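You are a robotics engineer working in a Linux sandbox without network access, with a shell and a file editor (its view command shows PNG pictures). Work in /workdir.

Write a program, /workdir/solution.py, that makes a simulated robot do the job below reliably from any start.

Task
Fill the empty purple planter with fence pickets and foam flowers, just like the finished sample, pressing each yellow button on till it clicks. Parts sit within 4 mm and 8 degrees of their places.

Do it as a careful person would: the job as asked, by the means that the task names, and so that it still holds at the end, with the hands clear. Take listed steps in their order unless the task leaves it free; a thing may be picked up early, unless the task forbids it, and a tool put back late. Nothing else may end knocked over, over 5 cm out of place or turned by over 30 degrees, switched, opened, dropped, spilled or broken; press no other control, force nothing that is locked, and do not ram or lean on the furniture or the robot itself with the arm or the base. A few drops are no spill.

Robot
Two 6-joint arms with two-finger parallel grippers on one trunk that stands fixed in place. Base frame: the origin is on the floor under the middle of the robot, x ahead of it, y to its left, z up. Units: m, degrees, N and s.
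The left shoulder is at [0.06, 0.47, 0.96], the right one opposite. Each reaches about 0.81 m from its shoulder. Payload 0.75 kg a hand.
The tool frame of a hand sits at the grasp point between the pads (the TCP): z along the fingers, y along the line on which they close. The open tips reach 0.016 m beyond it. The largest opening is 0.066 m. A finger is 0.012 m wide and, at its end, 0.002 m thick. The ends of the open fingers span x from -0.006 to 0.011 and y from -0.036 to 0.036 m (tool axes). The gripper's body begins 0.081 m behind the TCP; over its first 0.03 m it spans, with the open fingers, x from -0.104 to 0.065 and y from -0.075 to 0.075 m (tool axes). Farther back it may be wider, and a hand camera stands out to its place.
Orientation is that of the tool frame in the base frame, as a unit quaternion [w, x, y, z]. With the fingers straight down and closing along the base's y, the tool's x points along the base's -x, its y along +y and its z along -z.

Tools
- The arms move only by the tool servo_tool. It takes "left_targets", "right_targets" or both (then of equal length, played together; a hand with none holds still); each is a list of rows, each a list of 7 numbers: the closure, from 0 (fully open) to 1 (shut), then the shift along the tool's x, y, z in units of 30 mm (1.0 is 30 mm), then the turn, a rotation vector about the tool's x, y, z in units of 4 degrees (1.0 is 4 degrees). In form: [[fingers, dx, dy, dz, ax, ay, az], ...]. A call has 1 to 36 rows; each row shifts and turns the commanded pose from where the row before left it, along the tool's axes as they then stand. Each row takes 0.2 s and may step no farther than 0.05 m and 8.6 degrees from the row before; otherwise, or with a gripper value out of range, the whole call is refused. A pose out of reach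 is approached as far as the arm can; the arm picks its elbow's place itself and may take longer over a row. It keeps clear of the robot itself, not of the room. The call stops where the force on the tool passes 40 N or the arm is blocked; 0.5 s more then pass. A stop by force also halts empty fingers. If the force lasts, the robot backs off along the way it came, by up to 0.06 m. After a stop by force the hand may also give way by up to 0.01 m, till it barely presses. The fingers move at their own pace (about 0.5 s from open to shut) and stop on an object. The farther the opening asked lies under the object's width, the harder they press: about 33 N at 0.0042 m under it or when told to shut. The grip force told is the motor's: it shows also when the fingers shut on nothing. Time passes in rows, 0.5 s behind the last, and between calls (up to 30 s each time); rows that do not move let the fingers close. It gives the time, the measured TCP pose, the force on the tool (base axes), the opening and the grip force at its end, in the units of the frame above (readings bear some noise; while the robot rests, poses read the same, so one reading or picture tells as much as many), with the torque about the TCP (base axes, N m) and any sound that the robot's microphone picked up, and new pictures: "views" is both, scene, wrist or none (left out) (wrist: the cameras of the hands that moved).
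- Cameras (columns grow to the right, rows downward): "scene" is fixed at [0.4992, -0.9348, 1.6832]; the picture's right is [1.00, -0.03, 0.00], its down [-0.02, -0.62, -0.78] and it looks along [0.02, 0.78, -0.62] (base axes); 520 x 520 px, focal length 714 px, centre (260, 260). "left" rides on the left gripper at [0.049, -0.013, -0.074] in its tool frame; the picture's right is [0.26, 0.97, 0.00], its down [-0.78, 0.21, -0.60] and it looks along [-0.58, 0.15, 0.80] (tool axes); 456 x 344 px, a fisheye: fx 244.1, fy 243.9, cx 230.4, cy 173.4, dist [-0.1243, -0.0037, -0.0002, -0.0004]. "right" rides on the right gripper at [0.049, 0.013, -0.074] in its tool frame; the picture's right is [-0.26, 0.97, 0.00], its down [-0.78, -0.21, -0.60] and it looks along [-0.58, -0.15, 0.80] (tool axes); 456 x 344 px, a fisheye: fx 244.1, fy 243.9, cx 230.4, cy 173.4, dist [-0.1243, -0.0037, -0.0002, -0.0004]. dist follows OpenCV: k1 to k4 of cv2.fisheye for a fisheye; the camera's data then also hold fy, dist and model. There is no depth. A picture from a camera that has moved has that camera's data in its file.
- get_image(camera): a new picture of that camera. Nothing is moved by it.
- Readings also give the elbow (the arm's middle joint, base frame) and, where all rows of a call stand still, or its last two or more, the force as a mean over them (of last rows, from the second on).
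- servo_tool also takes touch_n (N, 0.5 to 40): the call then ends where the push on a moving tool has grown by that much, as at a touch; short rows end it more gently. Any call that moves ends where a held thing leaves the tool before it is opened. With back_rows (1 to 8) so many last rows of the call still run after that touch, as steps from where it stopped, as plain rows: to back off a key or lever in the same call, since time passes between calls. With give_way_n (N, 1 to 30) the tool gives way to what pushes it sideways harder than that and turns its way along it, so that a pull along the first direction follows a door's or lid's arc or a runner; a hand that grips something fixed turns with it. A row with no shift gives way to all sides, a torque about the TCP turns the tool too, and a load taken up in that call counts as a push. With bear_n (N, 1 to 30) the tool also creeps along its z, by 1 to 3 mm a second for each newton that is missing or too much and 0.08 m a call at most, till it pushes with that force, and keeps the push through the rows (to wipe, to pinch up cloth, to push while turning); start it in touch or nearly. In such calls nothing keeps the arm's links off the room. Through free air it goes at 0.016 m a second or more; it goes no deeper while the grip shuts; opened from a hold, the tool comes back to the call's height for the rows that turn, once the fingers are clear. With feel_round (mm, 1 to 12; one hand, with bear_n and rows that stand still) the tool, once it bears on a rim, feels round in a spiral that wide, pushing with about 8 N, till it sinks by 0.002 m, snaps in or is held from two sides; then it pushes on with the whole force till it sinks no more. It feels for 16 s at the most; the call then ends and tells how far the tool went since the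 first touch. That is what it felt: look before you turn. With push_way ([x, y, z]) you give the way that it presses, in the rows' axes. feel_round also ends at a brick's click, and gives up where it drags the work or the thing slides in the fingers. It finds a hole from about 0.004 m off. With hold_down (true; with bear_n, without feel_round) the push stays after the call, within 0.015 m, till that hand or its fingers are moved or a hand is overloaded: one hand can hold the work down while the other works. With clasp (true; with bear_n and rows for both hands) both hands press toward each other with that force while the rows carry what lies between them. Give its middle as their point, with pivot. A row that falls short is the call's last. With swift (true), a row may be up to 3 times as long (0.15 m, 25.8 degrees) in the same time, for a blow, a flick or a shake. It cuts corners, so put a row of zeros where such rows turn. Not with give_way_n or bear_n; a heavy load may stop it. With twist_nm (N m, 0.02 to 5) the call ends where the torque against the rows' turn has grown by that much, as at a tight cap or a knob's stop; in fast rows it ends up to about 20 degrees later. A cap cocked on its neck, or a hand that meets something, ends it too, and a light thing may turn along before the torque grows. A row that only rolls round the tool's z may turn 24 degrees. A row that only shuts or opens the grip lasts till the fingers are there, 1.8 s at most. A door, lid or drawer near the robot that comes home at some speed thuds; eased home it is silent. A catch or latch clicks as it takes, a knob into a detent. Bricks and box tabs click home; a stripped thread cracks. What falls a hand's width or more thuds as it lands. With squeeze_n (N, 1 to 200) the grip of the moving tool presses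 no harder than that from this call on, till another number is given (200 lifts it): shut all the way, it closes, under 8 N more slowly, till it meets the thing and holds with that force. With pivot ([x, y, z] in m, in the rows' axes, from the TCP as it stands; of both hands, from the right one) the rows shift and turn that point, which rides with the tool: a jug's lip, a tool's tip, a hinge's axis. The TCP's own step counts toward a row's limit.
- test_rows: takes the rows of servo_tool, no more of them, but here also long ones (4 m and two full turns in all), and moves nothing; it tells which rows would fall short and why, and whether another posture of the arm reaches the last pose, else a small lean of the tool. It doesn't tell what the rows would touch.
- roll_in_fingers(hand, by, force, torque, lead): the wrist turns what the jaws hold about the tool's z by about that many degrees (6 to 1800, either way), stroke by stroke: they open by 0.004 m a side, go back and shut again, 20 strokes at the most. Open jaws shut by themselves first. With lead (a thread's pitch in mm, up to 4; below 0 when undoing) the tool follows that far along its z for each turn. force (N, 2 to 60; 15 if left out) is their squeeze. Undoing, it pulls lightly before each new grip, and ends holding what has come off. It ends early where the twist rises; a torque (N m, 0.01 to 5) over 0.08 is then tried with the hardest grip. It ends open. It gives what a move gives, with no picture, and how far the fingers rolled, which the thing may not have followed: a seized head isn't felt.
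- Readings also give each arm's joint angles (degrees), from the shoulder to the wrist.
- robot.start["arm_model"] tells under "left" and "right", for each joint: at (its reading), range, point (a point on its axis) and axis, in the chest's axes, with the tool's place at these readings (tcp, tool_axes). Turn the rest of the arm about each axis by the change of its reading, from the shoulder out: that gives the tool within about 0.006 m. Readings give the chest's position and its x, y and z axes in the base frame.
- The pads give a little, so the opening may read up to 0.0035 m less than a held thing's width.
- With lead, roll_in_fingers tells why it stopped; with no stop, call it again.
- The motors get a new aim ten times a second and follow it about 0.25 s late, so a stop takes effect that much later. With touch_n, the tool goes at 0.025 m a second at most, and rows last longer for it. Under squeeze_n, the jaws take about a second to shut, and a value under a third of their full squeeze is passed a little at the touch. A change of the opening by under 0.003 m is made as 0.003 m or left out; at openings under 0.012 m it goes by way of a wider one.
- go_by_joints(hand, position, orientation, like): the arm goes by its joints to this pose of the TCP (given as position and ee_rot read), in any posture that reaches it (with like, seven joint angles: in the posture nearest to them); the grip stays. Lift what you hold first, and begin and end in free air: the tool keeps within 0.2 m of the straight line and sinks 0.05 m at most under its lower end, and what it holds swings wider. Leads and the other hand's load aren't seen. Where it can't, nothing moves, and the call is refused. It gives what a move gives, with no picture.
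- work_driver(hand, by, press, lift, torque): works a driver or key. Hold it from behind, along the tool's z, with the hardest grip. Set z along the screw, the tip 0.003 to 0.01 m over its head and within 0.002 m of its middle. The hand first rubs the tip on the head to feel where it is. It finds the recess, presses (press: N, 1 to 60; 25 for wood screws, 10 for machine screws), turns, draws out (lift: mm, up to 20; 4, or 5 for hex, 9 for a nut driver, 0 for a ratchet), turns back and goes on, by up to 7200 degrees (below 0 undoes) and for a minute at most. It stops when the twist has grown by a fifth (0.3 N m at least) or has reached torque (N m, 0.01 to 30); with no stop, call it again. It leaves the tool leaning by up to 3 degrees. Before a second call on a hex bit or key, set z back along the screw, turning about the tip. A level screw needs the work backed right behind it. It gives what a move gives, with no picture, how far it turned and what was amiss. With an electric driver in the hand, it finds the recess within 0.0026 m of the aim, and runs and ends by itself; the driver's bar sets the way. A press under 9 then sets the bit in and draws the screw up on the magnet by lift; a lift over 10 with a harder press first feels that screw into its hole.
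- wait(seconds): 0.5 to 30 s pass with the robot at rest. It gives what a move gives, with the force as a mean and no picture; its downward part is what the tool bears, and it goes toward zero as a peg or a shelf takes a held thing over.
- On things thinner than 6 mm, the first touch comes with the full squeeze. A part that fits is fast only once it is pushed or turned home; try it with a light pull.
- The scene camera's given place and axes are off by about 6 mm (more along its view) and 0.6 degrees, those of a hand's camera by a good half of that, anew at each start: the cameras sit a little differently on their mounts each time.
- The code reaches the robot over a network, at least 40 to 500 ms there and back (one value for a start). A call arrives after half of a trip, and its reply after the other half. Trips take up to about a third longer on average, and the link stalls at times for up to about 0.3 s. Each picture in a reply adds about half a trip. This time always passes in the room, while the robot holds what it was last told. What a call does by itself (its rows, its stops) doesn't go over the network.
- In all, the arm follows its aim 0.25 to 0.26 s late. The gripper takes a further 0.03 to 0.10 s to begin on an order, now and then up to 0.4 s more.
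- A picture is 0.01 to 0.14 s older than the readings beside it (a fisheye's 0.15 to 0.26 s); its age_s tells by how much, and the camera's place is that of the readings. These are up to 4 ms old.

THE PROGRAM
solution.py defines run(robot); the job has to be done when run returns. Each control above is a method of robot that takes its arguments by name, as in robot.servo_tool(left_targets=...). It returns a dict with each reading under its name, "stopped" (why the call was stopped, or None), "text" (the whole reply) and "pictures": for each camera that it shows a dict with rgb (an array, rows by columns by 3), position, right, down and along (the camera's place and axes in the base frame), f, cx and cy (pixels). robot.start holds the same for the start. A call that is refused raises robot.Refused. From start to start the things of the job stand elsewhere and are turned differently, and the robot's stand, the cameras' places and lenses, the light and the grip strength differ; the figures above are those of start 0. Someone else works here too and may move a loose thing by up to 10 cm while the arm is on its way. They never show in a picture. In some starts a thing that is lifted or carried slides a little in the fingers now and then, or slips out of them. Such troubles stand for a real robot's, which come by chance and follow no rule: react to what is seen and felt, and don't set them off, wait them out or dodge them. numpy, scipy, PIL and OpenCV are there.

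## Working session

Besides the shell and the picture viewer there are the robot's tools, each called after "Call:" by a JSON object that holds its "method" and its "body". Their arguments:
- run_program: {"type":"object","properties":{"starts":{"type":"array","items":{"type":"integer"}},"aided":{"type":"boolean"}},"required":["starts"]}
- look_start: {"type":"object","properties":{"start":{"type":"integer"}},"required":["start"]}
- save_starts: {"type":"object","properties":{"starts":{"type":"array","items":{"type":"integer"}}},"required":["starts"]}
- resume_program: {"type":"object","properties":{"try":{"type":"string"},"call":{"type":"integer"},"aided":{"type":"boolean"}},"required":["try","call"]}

Start 0 reads:
t: 0.0
left_position: [0.2622, 0.1242, 1.0751]
left_ee_rot: [-0.003, 0.001, 1.0, 0.004]
left_force: [-1.2, 0.3, 0.1]
left_wrist_torque: [-0.01, 0.02, 0.04]
left_opening: 0.0659
left_finger_force: 0.0
left_joint angles: [59.6, 8.6, 0.0, 76.1, 0.1, 95.8, 59.5]
left_elbow: [0.113, 0.3799, 1.248]
right_position: [0.4204, -0.7622, 0.9771]
right_ee_rot: [-0.005, 0.0, 1.0, 0.004]
right_force: [-0.2, 0.9, 0.1]
right_wrist_torque: [0.02, -0.03, -0.04]
right_opening: 0.0659
right_finger_force: 0.1
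right_joint angles: [-39.0, 22.4, 0.0, 74.9, 0.0, 83.5, -39.0]
right_elbow: [0.1908, -0.5761, 1.2149]
chest position: [0.0001, -0.0, 0.96]
chest axes: [[1.0, -0.0002, 0.0], [0.0002, 1.0, 0.0], [0.0, 0.0, 1.0]]
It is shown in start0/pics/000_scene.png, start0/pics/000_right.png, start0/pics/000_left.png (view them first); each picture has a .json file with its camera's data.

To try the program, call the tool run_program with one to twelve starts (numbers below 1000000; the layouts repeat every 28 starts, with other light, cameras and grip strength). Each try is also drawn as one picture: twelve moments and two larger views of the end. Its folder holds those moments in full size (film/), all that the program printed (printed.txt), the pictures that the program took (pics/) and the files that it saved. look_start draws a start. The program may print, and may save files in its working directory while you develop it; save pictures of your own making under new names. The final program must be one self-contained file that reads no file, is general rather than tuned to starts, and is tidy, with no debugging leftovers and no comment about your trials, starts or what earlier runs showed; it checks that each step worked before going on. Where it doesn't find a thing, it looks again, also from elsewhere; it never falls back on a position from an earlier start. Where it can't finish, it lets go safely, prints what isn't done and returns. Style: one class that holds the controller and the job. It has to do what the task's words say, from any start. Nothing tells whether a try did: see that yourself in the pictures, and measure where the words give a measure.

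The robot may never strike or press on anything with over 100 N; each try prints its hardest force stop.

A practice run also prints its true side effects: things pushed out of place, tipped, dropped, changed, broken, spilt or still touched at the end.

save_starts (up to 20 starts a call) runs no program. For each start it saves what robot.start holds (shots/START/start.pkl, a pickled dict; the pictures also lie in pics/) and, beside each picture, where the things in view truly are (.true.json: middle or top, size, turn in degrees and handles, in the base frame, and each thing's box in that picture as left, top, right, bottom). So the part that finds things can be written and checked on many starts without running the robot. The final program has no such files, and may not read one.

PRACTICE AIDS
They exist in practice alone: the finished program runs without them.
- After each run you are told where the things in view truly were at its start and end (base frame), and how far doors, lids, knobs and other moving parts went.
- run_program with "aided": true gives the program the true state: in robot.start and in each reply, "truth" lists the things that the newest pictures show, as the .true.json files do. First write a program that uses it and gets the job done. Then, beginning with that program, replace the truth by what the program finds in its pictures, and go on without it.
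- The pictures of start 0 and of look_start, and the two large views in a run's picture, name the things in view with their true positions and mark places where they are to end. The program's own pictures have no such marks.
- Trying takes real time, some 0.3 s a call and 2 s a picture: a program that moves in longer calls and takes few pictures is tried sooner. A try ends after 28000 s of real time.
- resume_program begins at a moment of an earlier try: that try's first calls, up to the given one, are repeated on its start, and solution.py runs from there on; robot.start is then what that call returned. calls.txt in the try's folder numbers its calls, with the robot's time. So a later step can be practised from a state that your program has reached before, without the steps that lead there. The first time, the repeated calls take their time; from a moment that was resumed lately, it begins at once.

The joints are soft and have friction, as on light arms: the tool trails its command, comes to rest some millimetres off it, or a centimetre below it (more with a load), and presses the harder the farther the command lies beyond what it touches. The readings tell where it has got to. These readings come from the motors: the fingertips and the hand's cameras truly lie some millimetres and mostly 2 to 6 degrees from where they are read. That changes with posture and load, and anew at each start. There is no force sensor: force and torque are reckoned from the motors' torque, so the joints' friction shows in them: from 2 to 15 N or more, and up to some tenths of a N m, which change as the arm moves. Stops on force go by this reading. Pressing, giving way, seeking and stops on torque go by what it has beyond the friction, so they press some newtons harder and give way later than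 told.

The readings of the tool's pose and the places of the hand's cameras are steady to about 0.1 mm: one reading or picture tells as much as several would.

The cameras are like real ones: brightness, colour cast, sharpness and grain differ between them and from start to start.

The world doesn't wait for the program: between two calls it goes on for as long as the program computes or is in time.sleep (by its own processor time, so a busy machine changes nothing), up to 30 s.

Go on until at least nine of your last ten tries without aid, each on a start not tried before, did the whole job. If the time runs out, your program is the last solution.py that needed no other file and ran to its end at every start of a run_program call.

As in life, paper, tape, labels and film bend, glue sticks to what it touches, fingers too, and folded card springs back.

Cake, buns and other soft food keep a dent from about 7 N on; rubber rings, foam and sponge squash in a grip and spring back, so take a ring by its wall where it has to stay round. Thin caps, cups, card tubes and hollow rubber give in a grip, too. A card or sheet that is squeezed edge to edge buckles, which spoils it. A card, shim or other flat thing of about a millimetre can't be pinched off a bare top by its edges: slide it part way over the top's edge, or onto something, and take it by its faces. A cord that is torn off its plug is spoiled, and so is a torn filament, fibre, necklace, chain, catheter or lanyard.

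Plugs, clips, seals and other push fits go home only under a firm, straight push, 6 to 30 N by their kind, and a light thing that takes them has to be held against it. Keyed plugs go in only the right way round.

```bash
cd /workdir; ls -laR . | head -50; cat start0/pics/*.json; nproc; free -g; python3 -c "import cv2, scipy, numpy; print(cv2.__version__, scipy.__version__, numpy.__version__)"
```

```text
.:
total 16
drwxr-xr-x  4 agent agent 4096 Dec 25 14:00 .
drwxr-xr-x 22 root  root  4096 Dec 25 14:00 ..
drwxr-xr-x  2 agent agent 4096 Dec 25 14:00 pics
drwxr-xr-x  3 agent agent 4096 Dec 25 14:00 start0

./pics:
total 8
drwxr-xr-x 2 agent agent 4096 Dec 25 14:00 .
drwxr-xr-x 4 agent agent 4096 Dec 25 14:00 ..

./start0:
total 12
drwxr-xr-x 3 agent agent 4096 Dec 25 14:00 .
drwxr-xr-x 4 agent agent 4096 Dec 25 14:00 ..
drwxr-xr-x 2 agent agent 4096 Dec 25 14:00 pics

./start0/pics:
total 920
drwxr-xr-x 2 agent agent   4096 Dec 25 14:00 .
drwxr-xr-x 3 agent agent   4096 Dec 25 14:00 ..
-rw-r--r-- 1 agent agent    273 Jan  1  1970 000_left.json
-rw-r--r-- 1 agent agent 222192 Jan  1  1970 000_left.png
-rw-r--r-- 1 agent agent    279 Jan  1  1970 000_right.json
-rw-r--r-- 1 agent agent 214982 Jan  1  1970 000_right.png
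-rw-r--r-- 1 agent agent    199 Jan  1  1970 000_scene.json
-rw-r--r-- 1 agent agent 476020 Jan  1  1970 000_scene.png
{"position": [0.2146, 0.1113, 1.1491], "right": [-0.2536, 0.9673, 0.0092], "down": [0.78, 0.1988, 0.5933], "along": [0.572, 0.1577, -0.805], "f": 244.1, "cx": 230.4, "cy": 173.4, "fy": 243.9, "dist": [-0.1243, -0.0037, -0.0002, -0.0004], "model": "fisheye", "age_s": 0.248}{"position": [0.3725, -0.7509, 1.0526], "right": [0.2574, 0.9663, 0.0043], "down": [0.7819, -0.2109, 0.5866], "along": [0.5678, -0.1476, -0.8098], "f": 244.1, "cx": 230.4, "cy": 173.4, "fy": 243.9, "dist": [-0.1243, -0.0037, -0.0002, -0.0004], "model": "fisheye", "age_s": 0.192}{"position": [0.4992, -0.9348, 1.6832], "right": [0.9995, -0.0313, 0.0], "down": [-0.0195, -0.6232, -0.7818], "along": [0.0245, 0.7815, -0.6235], "f": 714.3, "cx": 260.0, "cy": 260.0, "age_s": 0.064}2
               total        used        free      shared  buff/cache   available
Mem:               3           0           3           0           0           3
Swap:              0           0           0
4.12.0 1.16.1 2.3.5
```

View /workdir/start0/pics/000_scene.png

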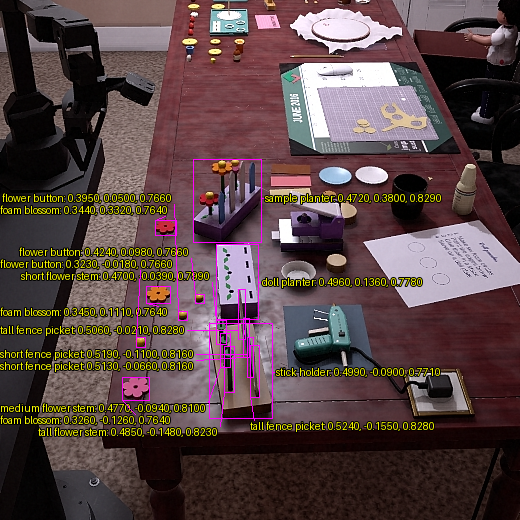

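View /workdir/start0/pics/000_right.png

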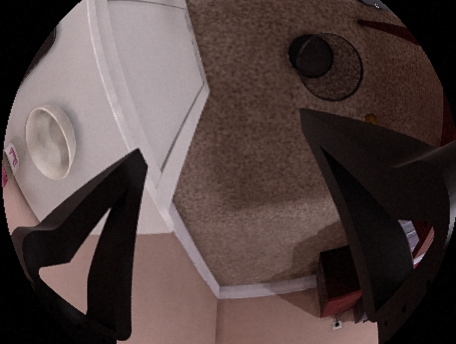

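View /workdir/start0/pics/000_left.png

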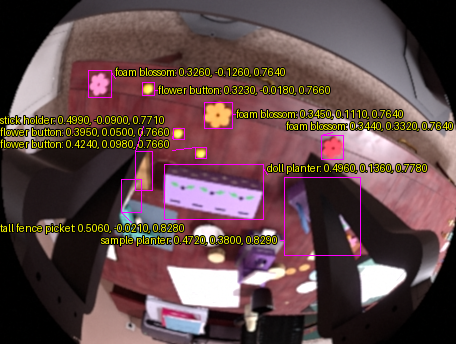

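Call:
{"method": "save_starts", "body": {"starts": [0,1,2,3,4,5,6,7,8,9,10,11,12,13,14,15,16,17,18,19]}}

```text
shots/0: start.pkl, pics/000_scene.true.json, pics/000_right.true.json, pics/000_left.true.json
shots/1: start.pkl, pics/000_scene.true.json, pics/000_right.true.json, pics/000_left.true.json
shots/2: start.pkl, pics/000_scene.true.json, pics/000_right.true.json, pics/000_left.true.json
shots/3: start.pkl, pics/000_scene.true.json, pics/000_right.true.json, pics/000_left.true.json
shots/4: start.pkl, pics/000_scene.true.json, pics/000_right.true.json, pics/000_left.true.json
shots/5: start.pkl, pics/000_scene.true.json, pics/000_right.true.json, pics/000_left.true.json
shots/6: start.pkl, pics/000_scene.true.json, pics/000_right.true.json, pics/000_left.true.json
shots/7: start.pkl, pics/000_scene.true.json, pics/000_right.true.json, pics/000_left.true.json
shots/8: start.pkl, pics/000_scene.true.json, pics/000_right.true.json, pics/000_left.true.json
shots/9: start.pkl, pics/000_scene.true.json, pics/000_right.true.json, pics/000_left.true.json
shots/10: start.pkl, pics/000_scene.true.json, pics/000_right.true.json, pics/000_left.true.json
shots/11: start.pkl, pics/000_scene.true.json, pics/000_right.true.json, pics/000_left.true.json
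shots/12: start.pkl, pics/000_scene.true.json, pics/000_right.true.json, pics/000_left.true.json
shots/13: start.pkl, pics/000_scene.true.json, pics/000_right.true.json, pics/000_left.true.json
shots/14: start.pkl, pics/000_scene.true.json, pics/000_right.true.json, pics/000_left.true.json
shots/15: start.pkl, pics/000_scene.true.json, pics/000_right.true.json, pics/000_left.true.json
shots/16: start.pkl, pics/000_scene.true.json, pics/000_right.true.json, pics/000_left.true.json
shots/17: start.pkl, pics/000_scene.true.json, pics/000_right.true.json, pics/000_left.true.json
shots/18: start.pkl, pics/000_scene.true.json, pics/000_right.true.json, pics/000_left.true.json
shots/19: start.pkl, pics/000_scene.true.json, pics/000_right.true.json, pics/000_left.true.json
```

Call:
{"method": "save_starts", "body": {"starts": [20,21,22,23,24,25,26,27]}}

```text
shots/20: start.pkl, pics/000_scene.true.json, pics/000_right.true.json, pics/000_left.true.json
shots/21: start.pkl, pics/000_scene.true.json, pics/000_right.true.json, pics/000_left.true.json
shots/22: start.pkl, pics/000_scene.true.json, pics/000_right.true.json, pics/000_left.true.json
shots/23: start.pkl, pics/000_scene.true.json, pics/000_right.true.json, pics/000_left.true.json
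shots/24: start.pkl, pics/000_scene.true.json, pics/000_right.true.json, pics/000_left.true.json
shots/25: start.pkl, pics/000_scene.true.json, pics/000_right.true.json, pics/000_left.true.json
shots/26: start.pkl, pics/000_scene.true.json, pics/000_right.true.json, pics/000_left.true.json
shots/27: start.pkl, pics/000_scene.true.json, pics/000_right.true.json, pics/000_left.true.json
```

```bash
cd /workdir; ls shots/0 shots/0/pics; cat shots/0/pics/000_scene.true.json; echo; python3 -c "
import pickle
s=pickle.load(open('shots/0/start.pkl','rb'))
for k,v in s.items():
    if k=='pictures':
        for c,p in v.items(): print(c,{a:(b if a!='rgb' else b.shape) for a,b in p.items()})
    else: print(k,':',v)
"
```

```text
shots/0:
pics
start.pkl

shots/0/pics:
000_left.json
000_left.png
000_left.true.json
000_right.json
000_right.png
000_right.true.json
000_scene.json
000_scene.png
000_scene.true.json
{"time_s": 0.0, "things": [{"name": "doll planter", "centre": [0.496, 0.136, 0.778], "size": [0.18, 0.07, 0.036], "yaw": -87.0, "tilt": 0, "foot_top_z": [0.76, 0.796], "box": [216, 244, 258, 319]}, {"name": "short fence picket", "centre": [0.519, -0.11, 0.816], "size": [0.02, 0.004, 0.1], "yaw": -82.0, "tilt": 4, "foot_top_z": [0.766, 0.866], "box": [247, 337, 253, 377]}, {"name": "tall fence picket", "centre": [0.524, -0.155, 0.828], "size": [0.02, 0.004, 0.125], "yaw": -82.0, "tilt": 4, "foot_top_z": [0.766, 0.891], "box": [250, 345, 259, 397]}, {"name": "tall fence picket", "centre": [0.506, -0.021, 0.828], "size": [0.02, 0.004, 0.125], "yaw": -82.0, "tilt": 4, "foot_top_z": [0.766, 0.891], "box": [238, 289, 245, 339]}, {"name": "short fence picket", "centre": [0.513, -0.066, 0.816], "size": [0.02, 0.004, 0.1], "yaw": -82.0, "tilt": 4, "foot_top_z": [0.766, 0.866], "box":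 [243, 318, 249, 357]}, {"name": "medium flower stem", "centre": [0.477, -0.094, 0.81], "size": [0.016, 0.016, 0.095], "yaw": -82.0, "tilt": 0, "foot_top_z": [0.763, 0.858], "box": [220, 333, 230, 367]}, {"name": "foam blossom", "centre": [0.326, -0.126, 0.764], "size": [0.042, 0.046, 0.008], "yaw": 18.0, "tilt": 0, "foot_top_z": [0.76, 0.768], "box": [122, 377, 149, 400]}, {"name": "tall flower stem", "centre": [0.485, -0.148, 0.823], "size": [0.016, 0.016, 0.12], "yaw": -82.0, "tilt": 0, "foot_top_z": [0.763, 0.883], "box": [224, 346, 234, 392]}, {"name": "foam blossom", "centre": [0.345, 0.111, 0.764], "size": [0.042, 0.046, 0.008], "yaw": -89.0, "tilt": 0, "foot_top_z": [0.76, 0.768], "box": [146, 286, 170, 303]}, {"name": "short flower stem", "centre": [0.47, -0.039, 0.799], "size": [0.016, 0.016, 0.073], "yaw": -82.0, "tilt": 0, "foot_top_z": [0.763, 0.836], "box": [216, 320, 226, 344]}, {"name": "foam blossom", "centre": [0.344, 0.332, 0.764], "size": [0.042, 0.046, 0.008], "yaw": 165.0, "tilt": 0, "foot_top_z": [0.76, 0.768], "box": [155, 220, 176, 235]}, {"name": "flower button", "centre": [0.323, -0.018, 0.766], "size": [0.017, 0.017, 0.012], "yaw": 89.0, "tilt": 0, "foot_top_z": [0.76, 0.772], "box": [136, 337, 145, 347]}, {"name": "flower button", "centre": [0.424, 0.098, 0.766], "size": [0.017, 0.017, 0.012], "yaw": -158.0, "tilt": 0, "foot_top_z": [0.76, 0.772], "box": [195, 294, 204, 303]}, {"name": "flower button", "centre": [0.395, 0.05, 0.766], "size": [0.017, 0.017, 0.012], "yaw": 89.0, "tilt": 0, "foot_top_z": [0.76, 0.772], "box": [178, 311, 187, 320]}, {"name": "stick holder", "centre": [0.499, -0.09, 0.771], "size": [0.19, 0.08, 0.022], "yaw": -82.0, "tilt": 0, "foot_top_z": [0.76, 0.782], "box": [209, 323, 272, 418]}, {"name": "sample planter", "centre":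 [0.472, 0.38, 0.829], "size": [0.18, 0.089, 0.137], "yaw": -120.0, "tilt": 0, "foot_top_z": [0.76, 0.897], "box": [193, 159, 261, 242]}]}
stopped : None
text : t: 0.0
left_position: [0.2622, 0.1242, 1.0751]
left_ee_rot: [-0.003, 0.001, 1.0, 0.004]
left_force: [-1.2, 0.3, 0.1]
left_wrist_torque: [-0.01, 0.02, 0.04]
left_opening: 0.0659
left_finger_force: 0.0
left_joint angles: [59.6, 8.6, 0.0, 76.1, 0.1, 95.8, 59.5]
left_elbow: [0.113, 0.3799, 1.248]
right_position: [0.4204, -0.7622, 0.9771]
right_ee_rot: [-0.005, 0.0, 1.0, 0.004]
right_force: [-0.2, 0.9, 0.1]
right_wrist_torque: [0.02, -0.03, -0.04]
right_opening: 0.0659
right_finger_force: 0.1
right_joint angles: [-39.0, 22.4, 0.0, 74.9, 0.0, 83.5, -39.0]
right_elbow: [0.1908, -0.5761, 1.2149]
chest position: [0.0001, -0.0, 0.96]
chest axes: [[1.0, -0.0002, 0.0], [0.0002, 1.0, 0.0], [0.0, 0.0, 1.0]]
t : 0.0
left_position : [0.2622, 0.1242, 1.0751]
left_ee_rot : [-0.003, 0.001, 1.0, 0.004]
left_force : [-1.2, 0.3, 0.1]
left_wrist_torque : [-0.01, 0.02, 0.04]
left_opening : 0.0659
left_finger_force : 0.0
left_joint angles : [59.6, 8.6, 0.0, 76.1, 0.1, 95.8, 59.5]
left_elbow : [0.113, 0.3799, 1.248]
right_position : [0.4204, -0.7622, 0.9771]
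right_ee_rot : [-0.005, 0.0, 1.0, 0.004]
right_force : [-0.2, 0.9, 0.1]
right_wrist_torque : [0.02, -0.03, -0.04]
right_opening : 0.0659
right_finger_force : 0.1
right_joint angles : [-39.0, 22.4, 0.0, 74.9, 0.0, 83.5, -39.0]
right_elbow : [0.1908, -0.5761, 1.2149]
chest position : [0.0001, -0.0, 0.96]
chest axes : [[1.0, -0.0002, 0.0], [0.0002, 1.0, 0.0], [0.0, 0.0, 1.0]]
scene {'position': array([ 0.4992, -0.9348,  1.6832]), 'right': array([ 0.9995, -0.0313,  0.    ]), 'down': array([-0.0195, -0.6232, -0.7818]), 'along': array([ 0.0245,  0.7815, -0.6235]), 'f': 714.3, 'cx': 260.0, 'cy': 260.0, 'age_s': 0.064, 'rgb': (520, 520, 3)}
right {'position': array([ 0.3725, -0.7509,  1.0526]), 'right': array([0.2574, 0.9663, 0.0043]), 'down': array([ 0.7819, -0.2109,  0.5866]), 'along': array([ 0.5678, -0.1476, -0.8098]), 'f': 244.1, 'cx': 230.4, 'cy': 173.4, 'fy': 243.9, 'dist': array([-0.1243, -0.0037, -0.0002, -0.0004]), 'model': 'fisheye', 'age_s': 0.192, 'rgb': (344, 456, 3)}
left {'position': array([0.2146, 0.1113, 1.1491]), 'right': array([-0.2536,  0.9673,  0.0092]), 'down': array([0.78  , 0.1988, 0.5933]), 'along': array([ 0.572 ,  0.1577, -0.805 ]), 'f': 244.1, 'cx': 230.4, 'cy': 173.4, 'fy': 243.9, 'dist': array([-0.1243, -0.0037, -0.0002, -0.0004]), 'model': 'fisheye', 'age_s': 0.248, 'rgb': (344, 456, 3)}
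arm_model : {'left': {'at': [59.64, 8.64, 0.0, 76.15, 0.09, 95.85, 59.51], 'range': [[-175.0, 175.0], [-104.0, 70.0], [0.0, 0.0], [2.0, 178.0], [-175.0, 175.0], [-105.0, 126.0], [-175.0, 175.0]], 'point': [[0.06, 0.47, -0.048], [0.06, 0.47, 0.0], [0.06, 0.47, 0.0], [0.1125, 0.3803, 0.2876], [0.2132, 0.2084, 0.3058], [0.2635, 0.1225, 0.3149], [0.2628, 0.1234, 0.2102]], 'axis': [[0.0, 0.0, -1.0], [0.8629, 0.5054, 0.0], [0.0, 0.0, 0.0], [0.8629, 0.5054, 0.0], [-0.5033, 0.8593, -0.0908], [0.863, 0.5053, -0.0016], [0.007, -0.0087, 0.9999]], 'slides': [False, False, False, False, False, False, False], 'tcp': [0.2622, 0.1243, 0.1152], 'tool_axes': [[-1.0, 0.0016, 0.0062], [0.0016, 1.0, 0.0087], [-0.0062, 0.0087, -0.9999]]}, 'right': {'at': [-38.98, 22.37, 0.0, 74.9, -0.04, 83.52, -38.98], 'range': [[-175.0, 175.0], [-104.0, 70.0], [0.0, 0.0], [2.0, 178.0], [-175.0, 175.0], [-105.0, 126.0], [-175.0, 175.0]], 'point': [[0.06, -0.47, -0.0481], [0.06, -0.47, 0.0], [0.06, -0.47, 0.0], [0.1916, -0.5764, 0.2548], [0.3458, -0.7012, 0.2295], [0.4229, -0.7636, 0.2168], [0.4217, -0.7628, 0.1121]], 'axis': [[0.0, 0.0, 1.0], [0.629, 0.7774, 0.0], [0.0, 0.0, 0.0], [0.629, 0.7774, 0.0], [0.7712, -0.6239, -0.1265], [0.6289, 0.7775, -0.0007], [-0.0112, 0.0082, -0.9999]], 'slides': [False, False, False, False, False, False, False], 'tcp': [0.4207, -0.762, 0.0171], 'tool_axes': [[-0.9999, 0.0006, 0.0104], [0.0007, 1.0, 0.0082], [-0.0104, 0.0082, -0.9999]]}}
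```

```bash
cd /workdir; python3 -c "
import pickle,json,numpy as np
for i in range(28):
    s=pickle.load(open(f'shots/{i}/start.pkl','rb'))
    t=json.load(open(f'shots/{i}/pics/000_scene.true.json'))['things']
    print('---',i,s['left_position'],s['right_position'],np.round(s['pictures']['scene']['position'],2),np.round(s['pictures']['scene']['along'],2),s['pictures']['scene']['f'], s['chest position'])
    for th in t:
        if th['name'] in('doll planter','stick holder','sample planter'): print('   ',th['name'],th['centre'],th['size'],th['yaw'],th['foot_top_z'])
    print('    n',len(t), [ (th['name'].split()[-1][:3],th['centre'][:2]) for th in t if th['name'] in ('foam blossom','flower button')])
"
mkdir -p v
python3 -c "
import pickle,numpy as np,cv2
for g in range(0,28,6):
    ims=[]
    for i in range(g,min(g+6,28)):
        s=pickle.load(open(f'shots/{i}/start.pkl','rb'))
        im=s['pictures']['scene']['rgb'][...,::-1].copy()
        cv2.putText(im,str(i),(5,20),0,0.8,(0,255,255),2)
        ims.append(im)
    while len(ims)<6: ims.append(ims[0]*0)
    cv2.imwrite(f'v/sc{g}.png',np.vstack([np.hstack(ims[:3]),np.hstack(ims[3:])]))
"
```

```text
--- 0 [0.2622, 0.1242, 1.0751] [0.4204, -0.7622, 0.9771] [ 0.5  -0.93  1.68] [ 0.02  0.78 -0.62] 714.3 [0.0001, -0.0, 0.96]
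    doll planter [0.496, 0.136, 0.778] [0.18, 0.07, 0.036] -87.0 [0.76, 0.796]
    stick holder [0.499, -0.09, 0.771] [0.19, 0.08, 0.022] -82.0 [0.76, 0.782]
    sample planter [0.472, 0.38, 0.829] [0.18, 0.089, 0.137] -120.0 [0.76, 0.897]
    n 16 [('blo', [0.326, -0.126]), ('blo', [0.345, 0.111]), ('blo', [0.344, 0.332]), ('but', [0.323, -0.018]), ('but', [0.424, 0.098]), ('but', [0.395, 0.05])]
--- 1 [0.3381, 0.1059, 0.9833] [0.3316, -0.1249, 1.0339] [-0.23 -0.5   1.24] [ 0.7   0.6  -0.38] 603.7 [0.0001, -0.0001, 0.96]
    doll planter [0.332, 0.041, 0.778] [0.18, 0.07, 0.036] 171.0 [0.76, 0.796]
    stick holder [0.45, -0.135, 0.771] [0.19, 0.08, 0.022] -90.0 [0.76, 0.782]
    n 16 [('blo', [0.347, -0.149]), ('blo', [0.433, 0.164]), ('blo', [0.349, 0.141]), ('but', [0.347, -0.048]), ('but', [0.288, 0.139]), ('but', [0.631, -0.185])]
--- 2 [0.365, 0.2045, 1.0475] [0.3366, -0.1087, 0.9822] [1.29 0.63 1.61] [-0.67 -0.45 -0.59] 714.3 [0.0001, 0.0001, 0.9601]
    doll planter [0.429, 0.113, 0.778] [0.18, 0.07, 0.036] -96.0 [0.76, 0.796]
    stick holder [0.438, -0.14, 0.771] [0.19, 0.08, 0.022] -82.0 [0.76, 0.782]
    n 16 [('blo', [0.306, -0.044]), ('blo', [0.328, 0.056]), ('blo', [0.311, 0.218]), ('but', [0.509, 0.129]), ('but', [0.305, 0.114]), ('but', [0.265, 0.127])]
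--- 3 [0.2691, 0.1094, 1.0864] [0.3262, -0.1392, 1.0086] [-0.14 -0.46  1.36] [ 0.65  0.56 -0.52] 706.0 [0.0001, -0.0, 0.9599]
    doll planter [0.452, 0.106, 0.778] [0.18, 0.07, 0.036] -80.0 [0.76, 0.796]
    stick holder [0.458, -0.148, 0.771] [0.19, 0.08, 0.022] -89.0 [0.76, 0.782]
    n 16 [('blo', [0.335, -0.12]), ('blo', [0.284, 0.059]), ('blo', [0.319, 0.279]), ('but', [0.32, 0.133]), ('but', [0.368, 0.058]), ('but', [0.351, 0.173])]
--- 4 [0.3432, 0.2393, 1.0279] [0.3407, -0.0949, 1.0386] [1.12 0.92 1.5 ] [-0.51 -0.69 -0.52] 714.3 [-0.0, 0.0002, 0.9599]
    doll planter [0.386, 0.08, 0.778] [0.18, 0.07, 0.036] -95.0 [0.76, 0.796]
    stick holder [0.461, -0.137, 0.771] [0.19, 0.08, 0.022] -83.0 [0.76, 0.782]
    sample planter [0.437, 0.4, 0.829] [0.18, 0.089, 0.137] -97.0 [0.76, 0.897]
    n 16 [('blo', [0.281, 0.08]), ('blo', [0.438, 0.245]), ('blo', [0.239, 0.204]), ('but', [0.311, -0.043]), ('but', [0.499, 0.181]), ('but', [0.371, -0.066])]
--- 5 [0.3352, 0.1145, 0.9819] [0.2689, -0.1084, 1.0644] [ 0.8  -0.47  1.48] [-0.41  0.6  -0.68] 648.2 [-0.0001, 0.0, 0.9601]
    doll planter [0.455, 0.091, 0.778] [0.18, 0.07, 0.036] -79.0 [0.76, 0.796]
    sample planter [0.365, 0.38, 0.829] [0.18, 0.089, 0.137] -104.0 [0.76, 0.897]
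    n 16 [('blo', [0.357, -0.077]), ('blo', [0.298, 0.172]), ('blo', [0.309, 0.054]), ('but', [0.326, -0.213]), ('but', [0.271, -0.097]), ('but', [0.374, 0.131])]
--- 6 [0.3472, 0.2329, 1.0482] [0.3464, -0.0733, 1.0213] [1.22 0.71 1.69] [-0.57 -0.5  -0.65] 714.3 [-0.0, -0.0002, 0.96]
    doll planter [0.495, 0.176, 0.778] [0.18, 0.07, 0.036] 91.0 [0.76, 0.796]
    stick holder [0.511, -0.09, 0.771] [0.19, 0.08, 0.022] -95.0 [0.76, 0.782]
    sample planter [0.441, 0.409, 0.829] [0.18, 0.089, 0.137] -99.0 [0.76, 0.897]
    n 16 [('blo', [0.415, -0.086]), ('blo', [0.328, 0.319]), ('blo', [0.374, 0.145]), ('but', [0.319, 0.041]), ('but', [0.418, 0.19]), ('but', [0.337, -0.048])]
--- 7 [0.3267, 0.1374, 1.0472] [0.3171, -0.1577, 1.0763] [-0.29  0.41  1.39] [ 0.75 -0.38 -0.54] 550.0 [0.0, 0.0001, 0.96]
    doll planter [0.476, 0.083, 0.778] [0.18, 0.07, 0.036] -96.0 [0.76, 0.796]
    stick holder [0.468, -0.158, 0.771] [0.19, 0.08, 0.022] -89.0 [0.76, 0.782]
    n 16 [('blo', [0.366, -0.035]), ('blo', [0.381, 0.149]), ('blo', [0.307, 0.2]), ('but', [0.304, 0.066]), ('but', [0.372, -0.12]), ('but', [0.359, -0.208])]
--- 8 [0.2741, 0.096, 1.0629] [0.3128, -0.1661, 1.0602] [ 0.1  -1.01  1.17] [ 0.24  0.94 -0.23] 714.3 [-0.0002, -0.0001, 0.9601]
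    doll planter [0.453, 0.09, 0.778] [0.18, 0.07, 0.036] -96.0 [0.76, 0.796]
    stick holder [0.471, -0.131, 0.771] [0.19, 0.08, 0.022] -90.0 [0.76, 0.782]
    sample planter [0.405, 0.299, 0.829] [0.18, 0.089, 0.137] -76.0 [0.76, 0.897]
    n 16 [('blo', [0.383, -0.064]), ('blo', [0.287, 0.085]), ('blo', [0.289, 0.239]), ('but', [0.289, 0.01]), ('but', [0.284, -0.132]), ('but', [0.294, -0.035])]
--- 9 [0.3, 0.1875, 1.1069] [0.3316, -0.1242, 0.9838] [ 0.72 -0.54  1.35] [-0.31  0.77 -0.56] 646.4 [-0.0, -0.0, 0.96]
    doll planter [0.451, 0.14, 0.778] [0.18, 0.07, 0.036] 88.0 [0.76, 0.796]
    stick holder [0.431, -0.135, 0.771] [0.19, 0.08, 0.022] -77.0 [0.76, 0.782]
    n 16 [('blo', [0.271, 0.111]), ('blo', [0.344, 0.152]), ('blo', [0.281, 0.293]), ('but', [0.336, 0.011]), ('but', [0.301, -0.085]), ('but', [0.333, -0.174])]
--- 10 [0.3211, 0.1497, 1.0299] [0.3838, -0.1659, 0.9838] [ 0.2  -0.68  1.07] [ 0.15  0.96 -0.23] 592.5 [-0.0001, 0.0, 0.96]
    doll planter [0.473, 0.145, 0.778] [0.18, 0.07, 0.036] 74.0 [0.76, 0.796]
    stick holder [0.481, -0.097, 0.771] [0.19, 0.08, 0.022] -109.0 [0.76, 0.782]
    n 16 [('blo', [0.347, -0.109]), ('blo', [0.353, 0.164]), ('blo', [0.343, 0.295]), ('but', [0.386, -0.033]), ('but', [0.32, 0.057]), ('but', [0.364, 0.041])]
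--- 11 [0.3863, 0.1615, 0.9827] [0.2789, -0.0817, 1.0665] [ 0.96 -0.5   1.8 ] [-0.44  0.48 -0.76] 714.3 [-0.0, -0.0001, 0.9598]
    doll planter [0.449, 0.119, 0.778] [0.18, 0.07, 0.036] -86.0 [0.76, 0.796]
    n 16 [('blo', [0.32, -0.128]), ('blo', [0.329, 0.168]), ('blo', [0.393, 0.259]), ('but', [0.308, 0.038]), ('but', [0.343, 0.082]), ('but', [0.273, -0.016])]
--- 12 [0.3418, 0.2422, 1.0605] [0.3349, -0.1142, 0.9829] [-0.48  0.89  1.37] [ 0.67 -0.64 -0.37] 714.3 [0.0, 0.0002, 0.9599]
    doll planter [0.437, 0.104, 0.778] [0.18, 0.07, 0.036] -90.0 [0.76, 0.796]
    stick holder [0.454, -0.124, 0.771] [0.19, 0.08, 0.022] -82.0 [0.76, 0.782]
    sample planter [0.419, 0.396, 0.829] [0.18, 0.089, 0.137] -73.0 [0.76, 0.897]
    n 16 [('blo', [0.342, 0.163]), ('blo', [0.361, 0.091]), ('blo', [0.265, 0.152]), ('but', [0.306, -0.015]), ('but', [0.309, 0.083]), ('but', [0.351, -0.113])]
--- 13 [0.3338, 0.119, 1.042] [0.2657, -0.1169, 1.0855] [0.8  0.58 1.44] [-0.38 -0.67 -0.64] 623.6 [-0.0, -0.0, 0.96]
    doll planter [0.445, -0.017, 0.778] [0.18, 0.07, 0.036] -99.0 [0.76, 0.796]
    sample planter [0.35, 0.274, 0.829] [0.18, 0.089, 0.137] -101.0 [0.76, 0.897]
    n 16 [('blo', [0.259, 0.031]), ('blo', [0.338, -0.028]), ('blo', [0.341, 0.083]), ('but', [0.604, -0.284]), ('but', [0.469, 0.103]), ('but', [0.36, -0.092])]
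--- 14 [0.3742, 0.187, 1.0146] [0.3453, -0.0779, 1.03] [-0.65  1.    1.84] [ 0.63 -0.53 -0.56] 714.3 [0.0001, 0.0, 0.9601]
    doll planter [0.517, 0.178, 0.778] [0.18, 0.07, 0.036] -82.0 [0.76, 0.796]
    stick holder [0.513, -0.098, 0.771] [0.19, 0.08, 0.022] -90.0 [0.76, 0.782]
    sample planter [0.437, 0.436, 0.829] [0.18, 0.089, 0.137] -71.0 [0.76, 0.897]
    n 16 [('blo', [0.352, 0.149]), ('blo', [0.338, 0.271]), ('blo', [0.418, 0.236]), ('but', [0.346, -0.081]), ('but', [0.427, -0.126]), ('but', [0.427, 0.083])]
--- 15 [0.2697, 0.1067, 1.0811] [0.3237, -0.7184, 0.9937] [ 0.17 -0.81  1.7 ] [ 0.19  0.68 -0.71] 714.3 [-0.0, -0.0, 0.96]
    doll planter [0.51, 0.032, 0.778] [0.18, 0.07, 0.036] -74.0 [0.76, 0.796]
    sample planter [0.46, 0.319, 0.829] [0.18, 0.089, 0.137] -66.0 [0.76, 0.897]
    n 15 [('blo', [0.346, 0.023]), ('blo', [0.4, 0.153]), ('blo', [0.327, 0.134]), ('but', [0.594, -0.28]), ('but', [0.484, 0.179]), ('but', [0.325, -0.227])]
--- 16 [0.3192, 0.1539, 1.0206] [0.3832, -0.1663, 0.9824] [0.83 0.73 1.35] [-0.4  -0.74 -0.54] 576.4 [-0.0002, 0.0, 0.9599]
    doll planter [0.449, 0.068, 0.778] [0.18, 0.07, 0.036] -95.0 [0.76, 0.796]
    stick holder [0.463, -0.144, 0.771] [0.19, 0.08, 0.022] -89.0 [0.76, 0.782]
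    n 16 [('blo', [0.312, 0.06]), ('blo', [0.308, 0.179]), ('blo', [0.469, 0.262]), ('but', [0.336, -0.135]), ('but', [0.361, 0.105]), ('but', [0.258, -0.03])]
--- 17 [0.3328, 0.1198, 0.983] [0.3705, -0.1942, 1.0289] [ 0.64 -0.44  1.61] [-0.15  0.47 -0.87] 621.4 [-0.0001, 0.0, 0.9602]
    doll planter [0.481, 0.077, 0.778] [0.18, 0.07, 0.036] 112.0 [0.76, 0.796]
    stick holder [0.497, -0.17, 0.771] [0.19, 0.08, 0.022] -89.0 [0.76, 0.782]
    sample planter [0.412, 0.349, 0.829] [0.18, 0.089, 0.137] -117.0 [0.76, 0.897]
    n 16 [('blo', [0.374, 0.094]), ('blo', [0.342, 0.024]), ('blo', [0.339, 0.159]), ('but', [0.614, -0.255]), ('but', [0.32, -0.154]), ('but', [0.328, -0.233])]
--- 18 [0.298, 0.1909, 1.088] [0.3361, -0.1112, 0.9828] [-0.32  0.74  1.81] [ 0.49 -0.46 -0.74] 714.3 [0.0001, 0.0, 0.9599]
    doll planter [0.374, 0.153, 0.778] [0.18, 0.07, 0.036] -178.0 [0.76, 0.796]
    stick holder [0.461, -0.036, 0.771] [0.19, 0.08, 0.022] -79.0 [0.76, 0.782]
    n 16 [('blo', [0.333, -0.013]), ('blo', [0.34, 0.245]), ('blo', [0.35, 0.339]), ('but', [0.273, 0.275]), ('but', [0.343, 0.08]), ('but', [0.271, 0.051])]
--- 19 [0.349, 0.062, 1.0314] [0.353, -0.2769, 1.0749] [0.78 0.4  1.62] [-0.37 -0.47 -0.8 ] 565.5 [0.0002, -0.0001, 0.9603]
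    doll planter [0.471, -0.027, 0.778] [0.18, 0.07, 0.036] -96.0 [0.76, 0.796]
    stick holder [0.428, -0.242, 0.771] [0.19, 0.08, 0.022] -93.0 [0.76, 0.782]
    sample planter [0.34, 0.285, 0.829] [0.18, 0.089, 0.137] -83.0 [0.76, 0.897]
    n 16 [('blo', [0.266, 0.045]), ('blo', [0.335, -0.012]), ('blo', [0.353, 0.096]), ('but', [0.443, 0.171]), ('but', [0.325, -0.176]), ('but', [0.285, -0.149])]
--- 20 [0.2744, 0.0952, 1.0574] [0.3258, -0.1378, 1.0228] [-0.18 -0.49  1.25] [ 0.68  0.62 -0.4 ] 677.9 [-0.0001, -0.0002, 0.9598]
    doll planter [0.467, 0.081, 0.778] [0.18, 0.07, 0.036] 88.0 [0.76, 0.796]
    stick holder [0.466, -0.131, 0.771] [0.19, 0.08, 0.022] -89.0 [0.76, 0.782]
    n 16 [('blo', [0.339, -0.137]), ('blo', [0.357, 0.278]), ('blo', [0.346, 0.165]), ('but', [0.303, -0.023]), ('but', [0.362, -0.06]), ('but', [0.273, 0.154])]
--- 21 [0.3835, 0.2383, 1.0239] [0.3387, -0.1027, 0.9814] [-0.15 -0.36  1.48] [ 0.61  0.47 -0.64] 714.3 [-0.0, -0.0001, 0.9599]
    doll planter [0.433, 0.089, 0.778] [0.18, 0.07, 0.036] -87.0 [0.76, 0.796]
    stick holder [0.451, -0.124, 0.771] [0.19, 0.08, 0.022] -96.0 [0.76, 0.782]
    sample planter [0.457, 0.316, 0.829] [0.18, 0.089, 0.137] -95.0 [0.76, 0.897]
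    n 16 [('blo', [0.293, -0.054]), ('blo', [0.318, 0.331]), ('blo', [0.297, 0.242]), ('but', [0.361, -0.051]), ('but', [0.347, 0.161]), ('but', [0.346, -0.106])]
--- 22 [0.2716, 0.1009, 1.0574] [0.3205, -0.1502, 1.0576] [-0.42  0.86  1.5 ] [ 0.61 -0.6  -0.52] 714.3 [-0.0, 0.0001, 0.96]
    doll planter [0.457, 0.086, 0.778] [0.18, 0.07, 0.036] -73.0 [0.76, 0.796]
    stick holder [0.441, -0.123, 0.771] [0.19, 0.08, 0.022] -91.0 [0.76, 0.782]
    n 16 [('blo', [0.346, 0.106]), ('blo', [0.259, 0.056]), ('blo', [0.304, 0.216]), ('but', [0.321, 0.045]), ('but', [0.287, -0.051]), ('but', [0.511, -0.062])]
--- 23 [0.3035, 0.1839, 1.1035] [0.3351, -0.1136, 1.0146] [-0.2  -0.46  1.44] [ 0.57  0.61 -0.55] 573.9 [0.0001, 0.0, 0.96]
    doll planter [0.467, 0.147, 0.778] [0.18, 0.07, 0.036] -78.0 [0.76, 0.796]
    stick holder [0.362, -0.091, 0.771] [0.19, 0.08, 0.022] -104.0 [0.76, 0.782]
    n 16 [('blo', [0.243, 0.103]), ('blo', [0.318, 0.3]), ('blo', [0.314, 0.186]), ('but', [0.328, 0.095]), ('but', [0.341, 0.051]), ('but', [0.447, -0.222])]
--- 24 [0.3925, 0.2101, 1.0243] [0.3348, -0.1154, 0.9833] [-0.23  0.39  1.48] [ 0.64 -0.39 -0.66] 499.3 [-0.0, -0.0001, 0.96]
    doll planter [0.478, 0.124, 0.778] [0.18, 0.07, 0.036] -94.0 [0.76, 0.796]
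    stick holder [0.455, -0.113, 0.771] [0.19, 0.08, 0.022] -94.0 [0.76, 0.782]
    n 16 [('blo', [0.358, -0.102]), ('blo', [0.338, 0.107]), ('blo', [0.282, 0.235]), ('but', [0.373, 0.187]), ('but', [0.273, 0.053]), ('but', [0.398, 0.089])]
--- 25 [0.3126, 0.1677, 1.0611] [0.3283, -0.1322, 1.0052] [0.08 0.86 1.2 ] [ 0.28 -0.89 -0.36] 696.5 [-0.0001, 0.0002, 0.9599]
    doll planter [0.48, 0.113, 0.778] [0.18, 0.07, 0.036] -88.0 [0.76, 0.796]
    stick holder [0.4, -0.1, 0.771] [0.19, 0.08, 0.022] -84.0 [0.76, 0.782]
    sample planter [0.442, 0.342, 0.829] [0.18, 0.089, 0.137] -88.0 [0.76, 0.897]
    n 16 [('blo', [0.37, 0.112]), ('blo', [0.395, 0.205]), ('blo', [0.319, 0.299]), ('but', [0.309, -0.137]), ('but', [0.265, -0.083]), ('but', [0.483, -0.205])]
--- 26 [0.3886, 0.1536, 0.9819] [0.3181, -0.1561, 1.0297] [-0.22  0.43  1.39] [ 0.68 -0.48 -0.55] 536.5 [0.0001, 0.0001, 0.9598]
    doll planter [0.482, 0.004, 0.778] [0.18, 0.07, 0.036] -91.0 [0.76, 0.796]
    sample planter [0.436, 0.318, 0.829] [0.18, 0.089, 0.137] -68.0 [0.76, 0.897]
    n 16 [('blo', [0.397, -0.082]), ('blo', [0.379, 0.067]), ('blo', [0.286, 0.027]), ('but', [0.364, -0.025]), ('but', [0.438, 0.138]), ('but', [0.309, -0.07])]
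--- 27 [0.3312, 0.1254, 1.0435] [0.3206, -0.1502, 1.0523] [ 0.57 -0.62  1.38] [-0.11  0.78 -0.62] 638.5 [0.0001, 0.0, 0.9601]
    doll planter [0.42, 0.049, 0.778] [0.18, 0.07, 0.036] -94.0 [0.76, 0.796]
    stick holder [0.428, -0.157, 0.771] [0.19, 0.08, 0.022] -94.0 [0.76, 0.782]
    sample planter [0.386, 0.323, 0.829] [0.18, 0.089, 0.137] -110.0 [0.76, 0.897]
    n 16 [('blo', [0.304, -0.072]), ('blo', [0.276, 0.087]), ('blo', [0.32, -0.004]), ('but', [0.345, -0.231]), ('but', [0.346, 0.103]), ('but', [0.505, 0.074])]
```

View /workdir/v/sc0.png

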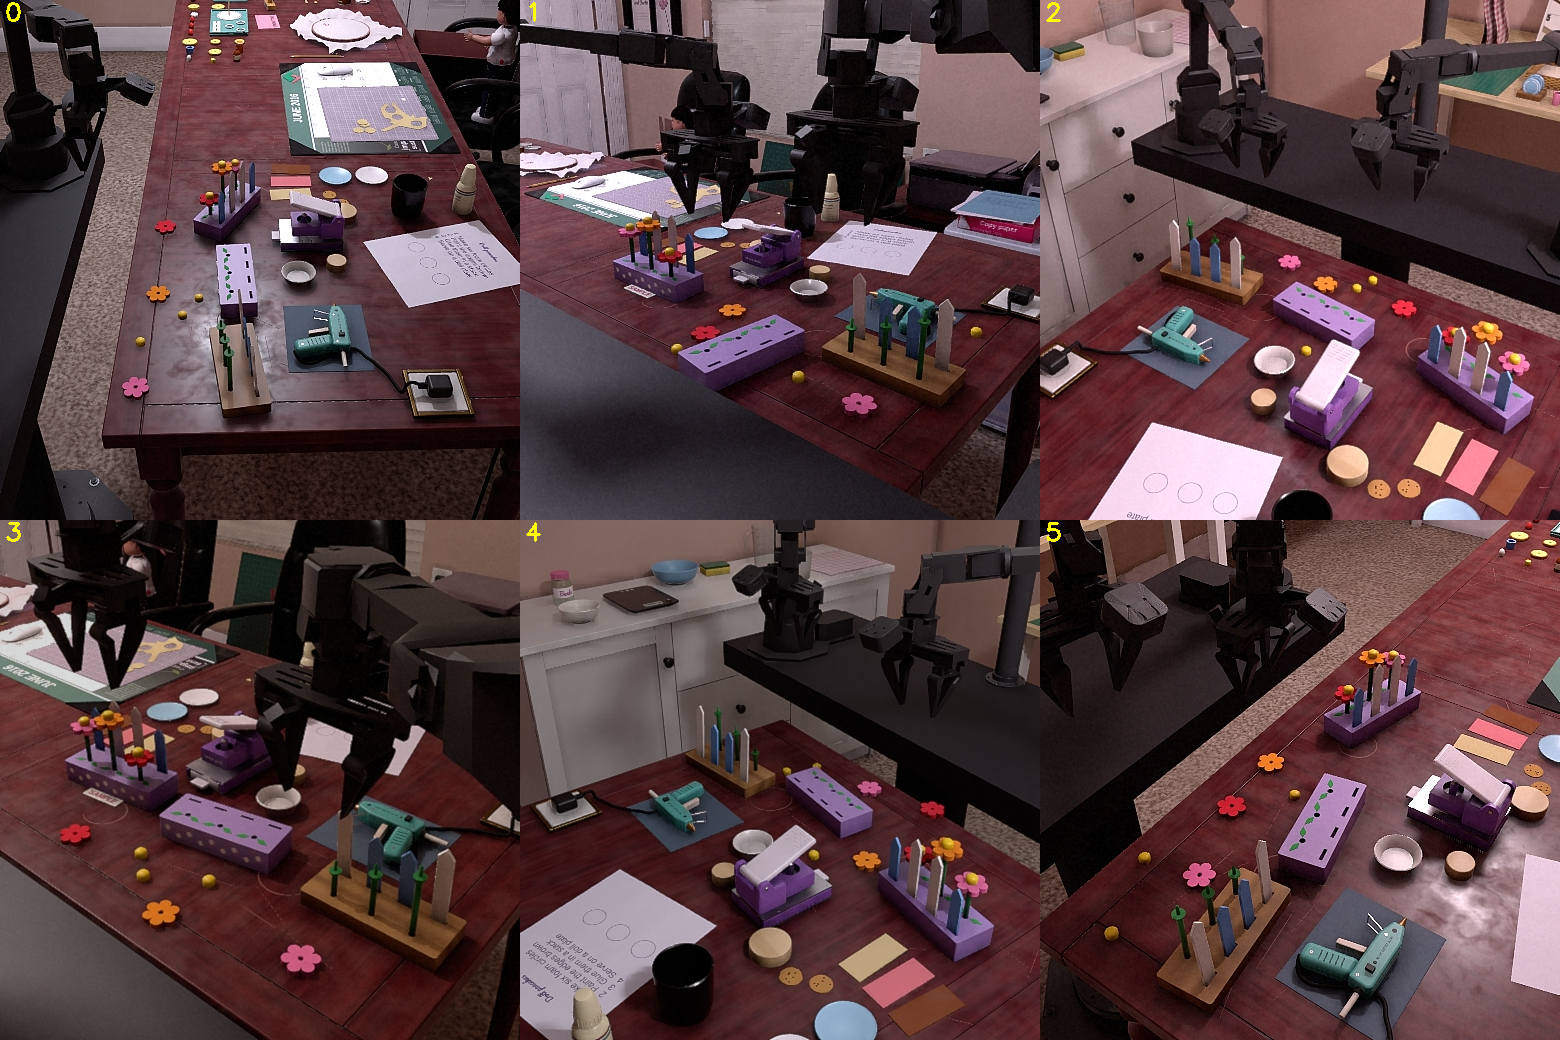

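```bash
cd /workdir; cat > util.py <<'EOF'
import pickle,json,numpy as np,cv2
def load(i):
    s=pickle.load(open(f'shots/{i}/start.pkl','rb'))
    T={}
    for c in ('scene','left','right'):
        T[c]=json.load(open(f'shots/{i}/pics/000_{c}.true.json'))['things']
    return s,T
def proj(p,P):
    P=np.atleast_2d(P)-np.array(p['position'])
    x=P@np.array(p['right']);y=P@np.array(p['down']);z=P@np.array(p['along'])
    if p.get('model')=='fisheye':
        r=np.hypot(x,y);th=np.arctan2(r,z);k=p['dist']
        td=th*(1+k[0]*th**2+k[1]*th**4+k[2]*th**6+k[3]*th**8)
        s=td/np.maximum(r,1e-9)
        return np.stack([p['cx']+p['f']*x*s,p['cy']+p['fy']*y*s],1)
    return np.stack([p['cx']+p['f']*x/z,p['cy']+p['f']*y/z],1)
EOF
python3 -c "
from util import *
ims=[]
for i in range(28):
    s,T=load(i)
    print(i,sorted(set(t['name'] for t in T['scene'])-{'foam blossom','flower button','tall fence picket','short fence picket','short flower stem','medium flower stem','tall flower stem'}))
    th=[t for t in T['scene'] if 'sample' in t['name']][0]
    b=th['box'];cx=(b[0]+b[2])//2;cy=(b[1]+b[3])//2
    im=cv2.getRectSubPix(s['pictures']['scene']['rgb'][...,::-1].copy(),(150,150),(cx,cy))
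    im=cv2.resize(im,(300,300),interpolation=cv2.INTER_CUBIC)
    cv2.putText(im,str(i),(5,20),0,0.8,(0,255,255),2)
    ims.append(im)
ims+= [ims[0]*0]*2
cv2.imwrite('v/samples.png',np.vstack([np.hstack(ims[i:i+6]) for i in range(0,30,6)]))
"
```

```text
0 ['doll planter', 'sample planter', 'stick holder']
1 ['doll planter', 'glue dish', 'stick holder']Traceback (most recent call last):
  File "<string>", line 7, in <module>
    th=[t for t in T['scene'] if 'sample' in t['name']][0]
       ~~~~~~~~~~~~~~~~~~~~~~~~~~~~~~~~~~~~~~~~~~~~~~~~^^^
IndexError: list index out of range
```

View /workdir/v/samples.png

```text
The path /workdir/v/samples.png does not exist. Please provide a valid path.
```

```bash
cd /workdir; python3 -c "
from util import *
ims=[]
for i in range(28):
    s,T=load(i)
    allt=T['scene']+T['left']+T['right']
    print(i,sorted(set(t['name'] for t in allt)-{'foam blossom','flower button','tall fence picket','short fence picket','short flower stem','medium flower stem','tall flower stem'}))
    th=[t for t in allt if 'sample' in t['name']]
    dp=[t for t in allt if 'doll planter' in t['name']][0]
    c=np.array(th[0]['centre']) if th else np.array([0.42,dp['centre'][1]+0.27,0.83])
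    if th: print('    ',th[0])
    cx,cy=proj(s['pictures']['scene'],c)[0]
    im=cv2.getRectSubPix(s['pictures']['scene']['rgb'][...,::-1].copy(),(170,170),(float(np.clip(cx,0,519)),float(np.clip(cy,0,519))))
    im=cv2.resize(im,(320,320),interpolation=cv2.INTER_CUBIC)
    cv2.putText(im,str(i),(5,20),0,0.8,(0,255,255),2)
    ims.append(im)
ims+= [ims[0]*0]*2
cv2.imwrite('v/samples.png',np.vstack([np.hstack(ims[i:i+6]) for i in range(0,30,6)]))
"
```

```text
0 ['doll planter', 'sample planter', 'stick holder']
     {'name': 'sample planter', 'centre': [0.472, 0.38, 0.829], 'size': [0.18, 0.089, 0.137], 'yaw': -120.0, 'tilt': 0, 'foot_top_z': [0.76, 0.897], 'box': [193, 159, 261, 242]}
1 ['doll planter', 'glue dish', 'stick holder']
2 ['doll planter', 'punch lever', 'stick holder']
3 ['doll planter', 'glue gun trigger', 'stick holder']
4 ['doll planter', 'sample planter', 'stick holder']
     {'name': 'sample planter', 'centre': [0.437, 0.4, 0.829], 'size': [0.18, 0.089, 0.137], 'yaw': -97.0, 'tilt': 0, 'foot_top_z': [0.76, 0.897], 'box': [357, 317, 474, 442]}
5 ['doll planter', 'glue dish', 'sample planter']
     {'name': 'sample planter', 'centre': [0.365, 0.38, 0.829], 'size': [0.18, 0.089, 0.137], 'yaw': -104.0, 'tilt': 0, 'foot_top_z': [0.76, 0.897], 'box': [284, 129, 381, 229]}
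6 ['doll planter', 'sample planter', 'stick holder']
     {'name': 'sample planter', 'centre': [0.441, 0.409, 0.829], 'size': [0.18, 0.089, 0.137], 'yaw': -99.0, 'tilt': 0, 'foot_top_z': [0.76, 0.897], 'box': [380, 314, 496, 426]}
7 ['doll planter', 'punch lever', 'stick holder']
8 ['doll planter', 'sample planter', 'stick holder']
     {'name': 'sample planter', 'centre': [0.405, 0.299, 0.829], 'size': [0.18, 0.089, 0.137], 'yaw': -76.0, 'tilt': 0, 'foot_top_z': [0.76, 0.897], 'box': [209, 232, 283, 319]}
9 ['doll planter', 'glue gun trigger', 'stick holder']
10 ['doll planter', 'glue gun trigger', 'stick holder']
11 ['doll planter', 'punch lever', 'punch ram']
12 ['doll planter', 'sample planter', 'stick holder']
     {'name': 'sample planter', 'centre': [0.419, 0.396, 0.829], 'size': [0.18, 0.089, 0.137], 'yaw': -73.0, 'tilt': 0, 'foot_top_z': [0.76, 0.897], 'box': [28, 305, 140, 426]}
13 ['doll planter', 'punch lever', 'sample planter']
     {'name': 'sample planter', 'centre': [0.35, 0.274, 0.829], 'size': [0.18, 0.089, 0.137], 'yaw': -101.0, 'tilt': 0, 'foot_top_z': [0.76, 0.897], 'box': [388, 336, 516, 499]}
14 ['doll planter', 'sample planter', 'stick holder']
     {'name': 'sample planter', 'centre': [0.437, 0.436, 0.829], 'size': [0.18, 0.089, 0.137], 'yaw': -71.0, 'tilt': 0, 'foot_top_z': [0.76, 0.897], 'box': [108, 307, 184, 395]}
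15 ['doll planter', 'sample planter']
     {'name': 'sample planter', 'centre': [0.46, 0.319, 0.829], 'size': [0.18, 0.089, 0.137], 'yaw': -66.0, 'tilt': 0, 'foot_top_z': [0.76, 0.897], 'box': [213, 110, 295, 203]}
16 ['doll planter', 'glue gun trigger', 'stick holder']
17 ['doll planter', 'sample planter', 'stick holder']
     {'name': 'sample planter', 'centre': [0.412, 0.349, 0.829], 'size': [0.18, 0.089, 0.137], 'yaw': -117.0, 'tilt': 0, 'foot_top_z': [0.76, 0.897], 'box': [225, 38, 323, 145]}
18 ['doll planter', 'hot glue gun', 'stick holder']
19 ['doll planter', 'sample planter', 'stick holder']
     {'name': 'sample planter', 'centre': [0.34, 0.285, 0.829], 'size': [0.18, 0.089, 0.137], 'yaw': -83.0, 'tilt': 0, 'foot_top_z': [0.76, 0.897], 'box': [368, 350, 498, 469]}
20 ['doll planter', 'glue gun trigger', 'stick holder']
21 ['doll planter', 'sample planter', 'stick holder']
     {'name': 'sample planter', 'centre': [0.457, 0.316, 0.829], 'size': [0.18, 0.089, 0.137], 'yaw': -95.0, 'tilt': 0, 'foot_top_z': [0.76, 0.897], 'box': [106, 167, 214, 286]}
22 ['doll planter', 'glue gun trigger', 'stick holder']
23 ['doll planter', 'glue gun trigger', 'stick holder']
24 ['doll planter', 'punch lever', 'stick holder']
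25 ['doll planter', 'sample planter', 'stick holder']
     {'name': 'sample planter', 'centre': [0.442, 0.342, 0.829], 'size': [0.18, 0.089, 0.137], 'yaw': -88.0, 'tilt': 0, 'foot_top_z': [0.76, 0.897], 'box': [0, 303, 138, 500]}
26 ['doll planter', 'punch lever', 'sample planter']
     {'name': 'sample planter', 'centre': [0.436, 0.318, 0.829], 'size': [0.18, 0.089, 0.137], 'yaw': -68.0, 'tilt': 0, 'foot_top_z': [0.76, 0.897], 'box': [39, 298, 142, 427]}
27 ['doll planter', 'sample planter', 'stick holder']
     {'name': 'sample planter', 'centre': [0.386, 0.323, 0.829], 'size': [0.18, 0.089, 0.137], 'yaw': -110.0, 'tilt': 0, 'foot_top_z': [0.76, 0.897], 'box': [175, 126, 261, 230]}
```

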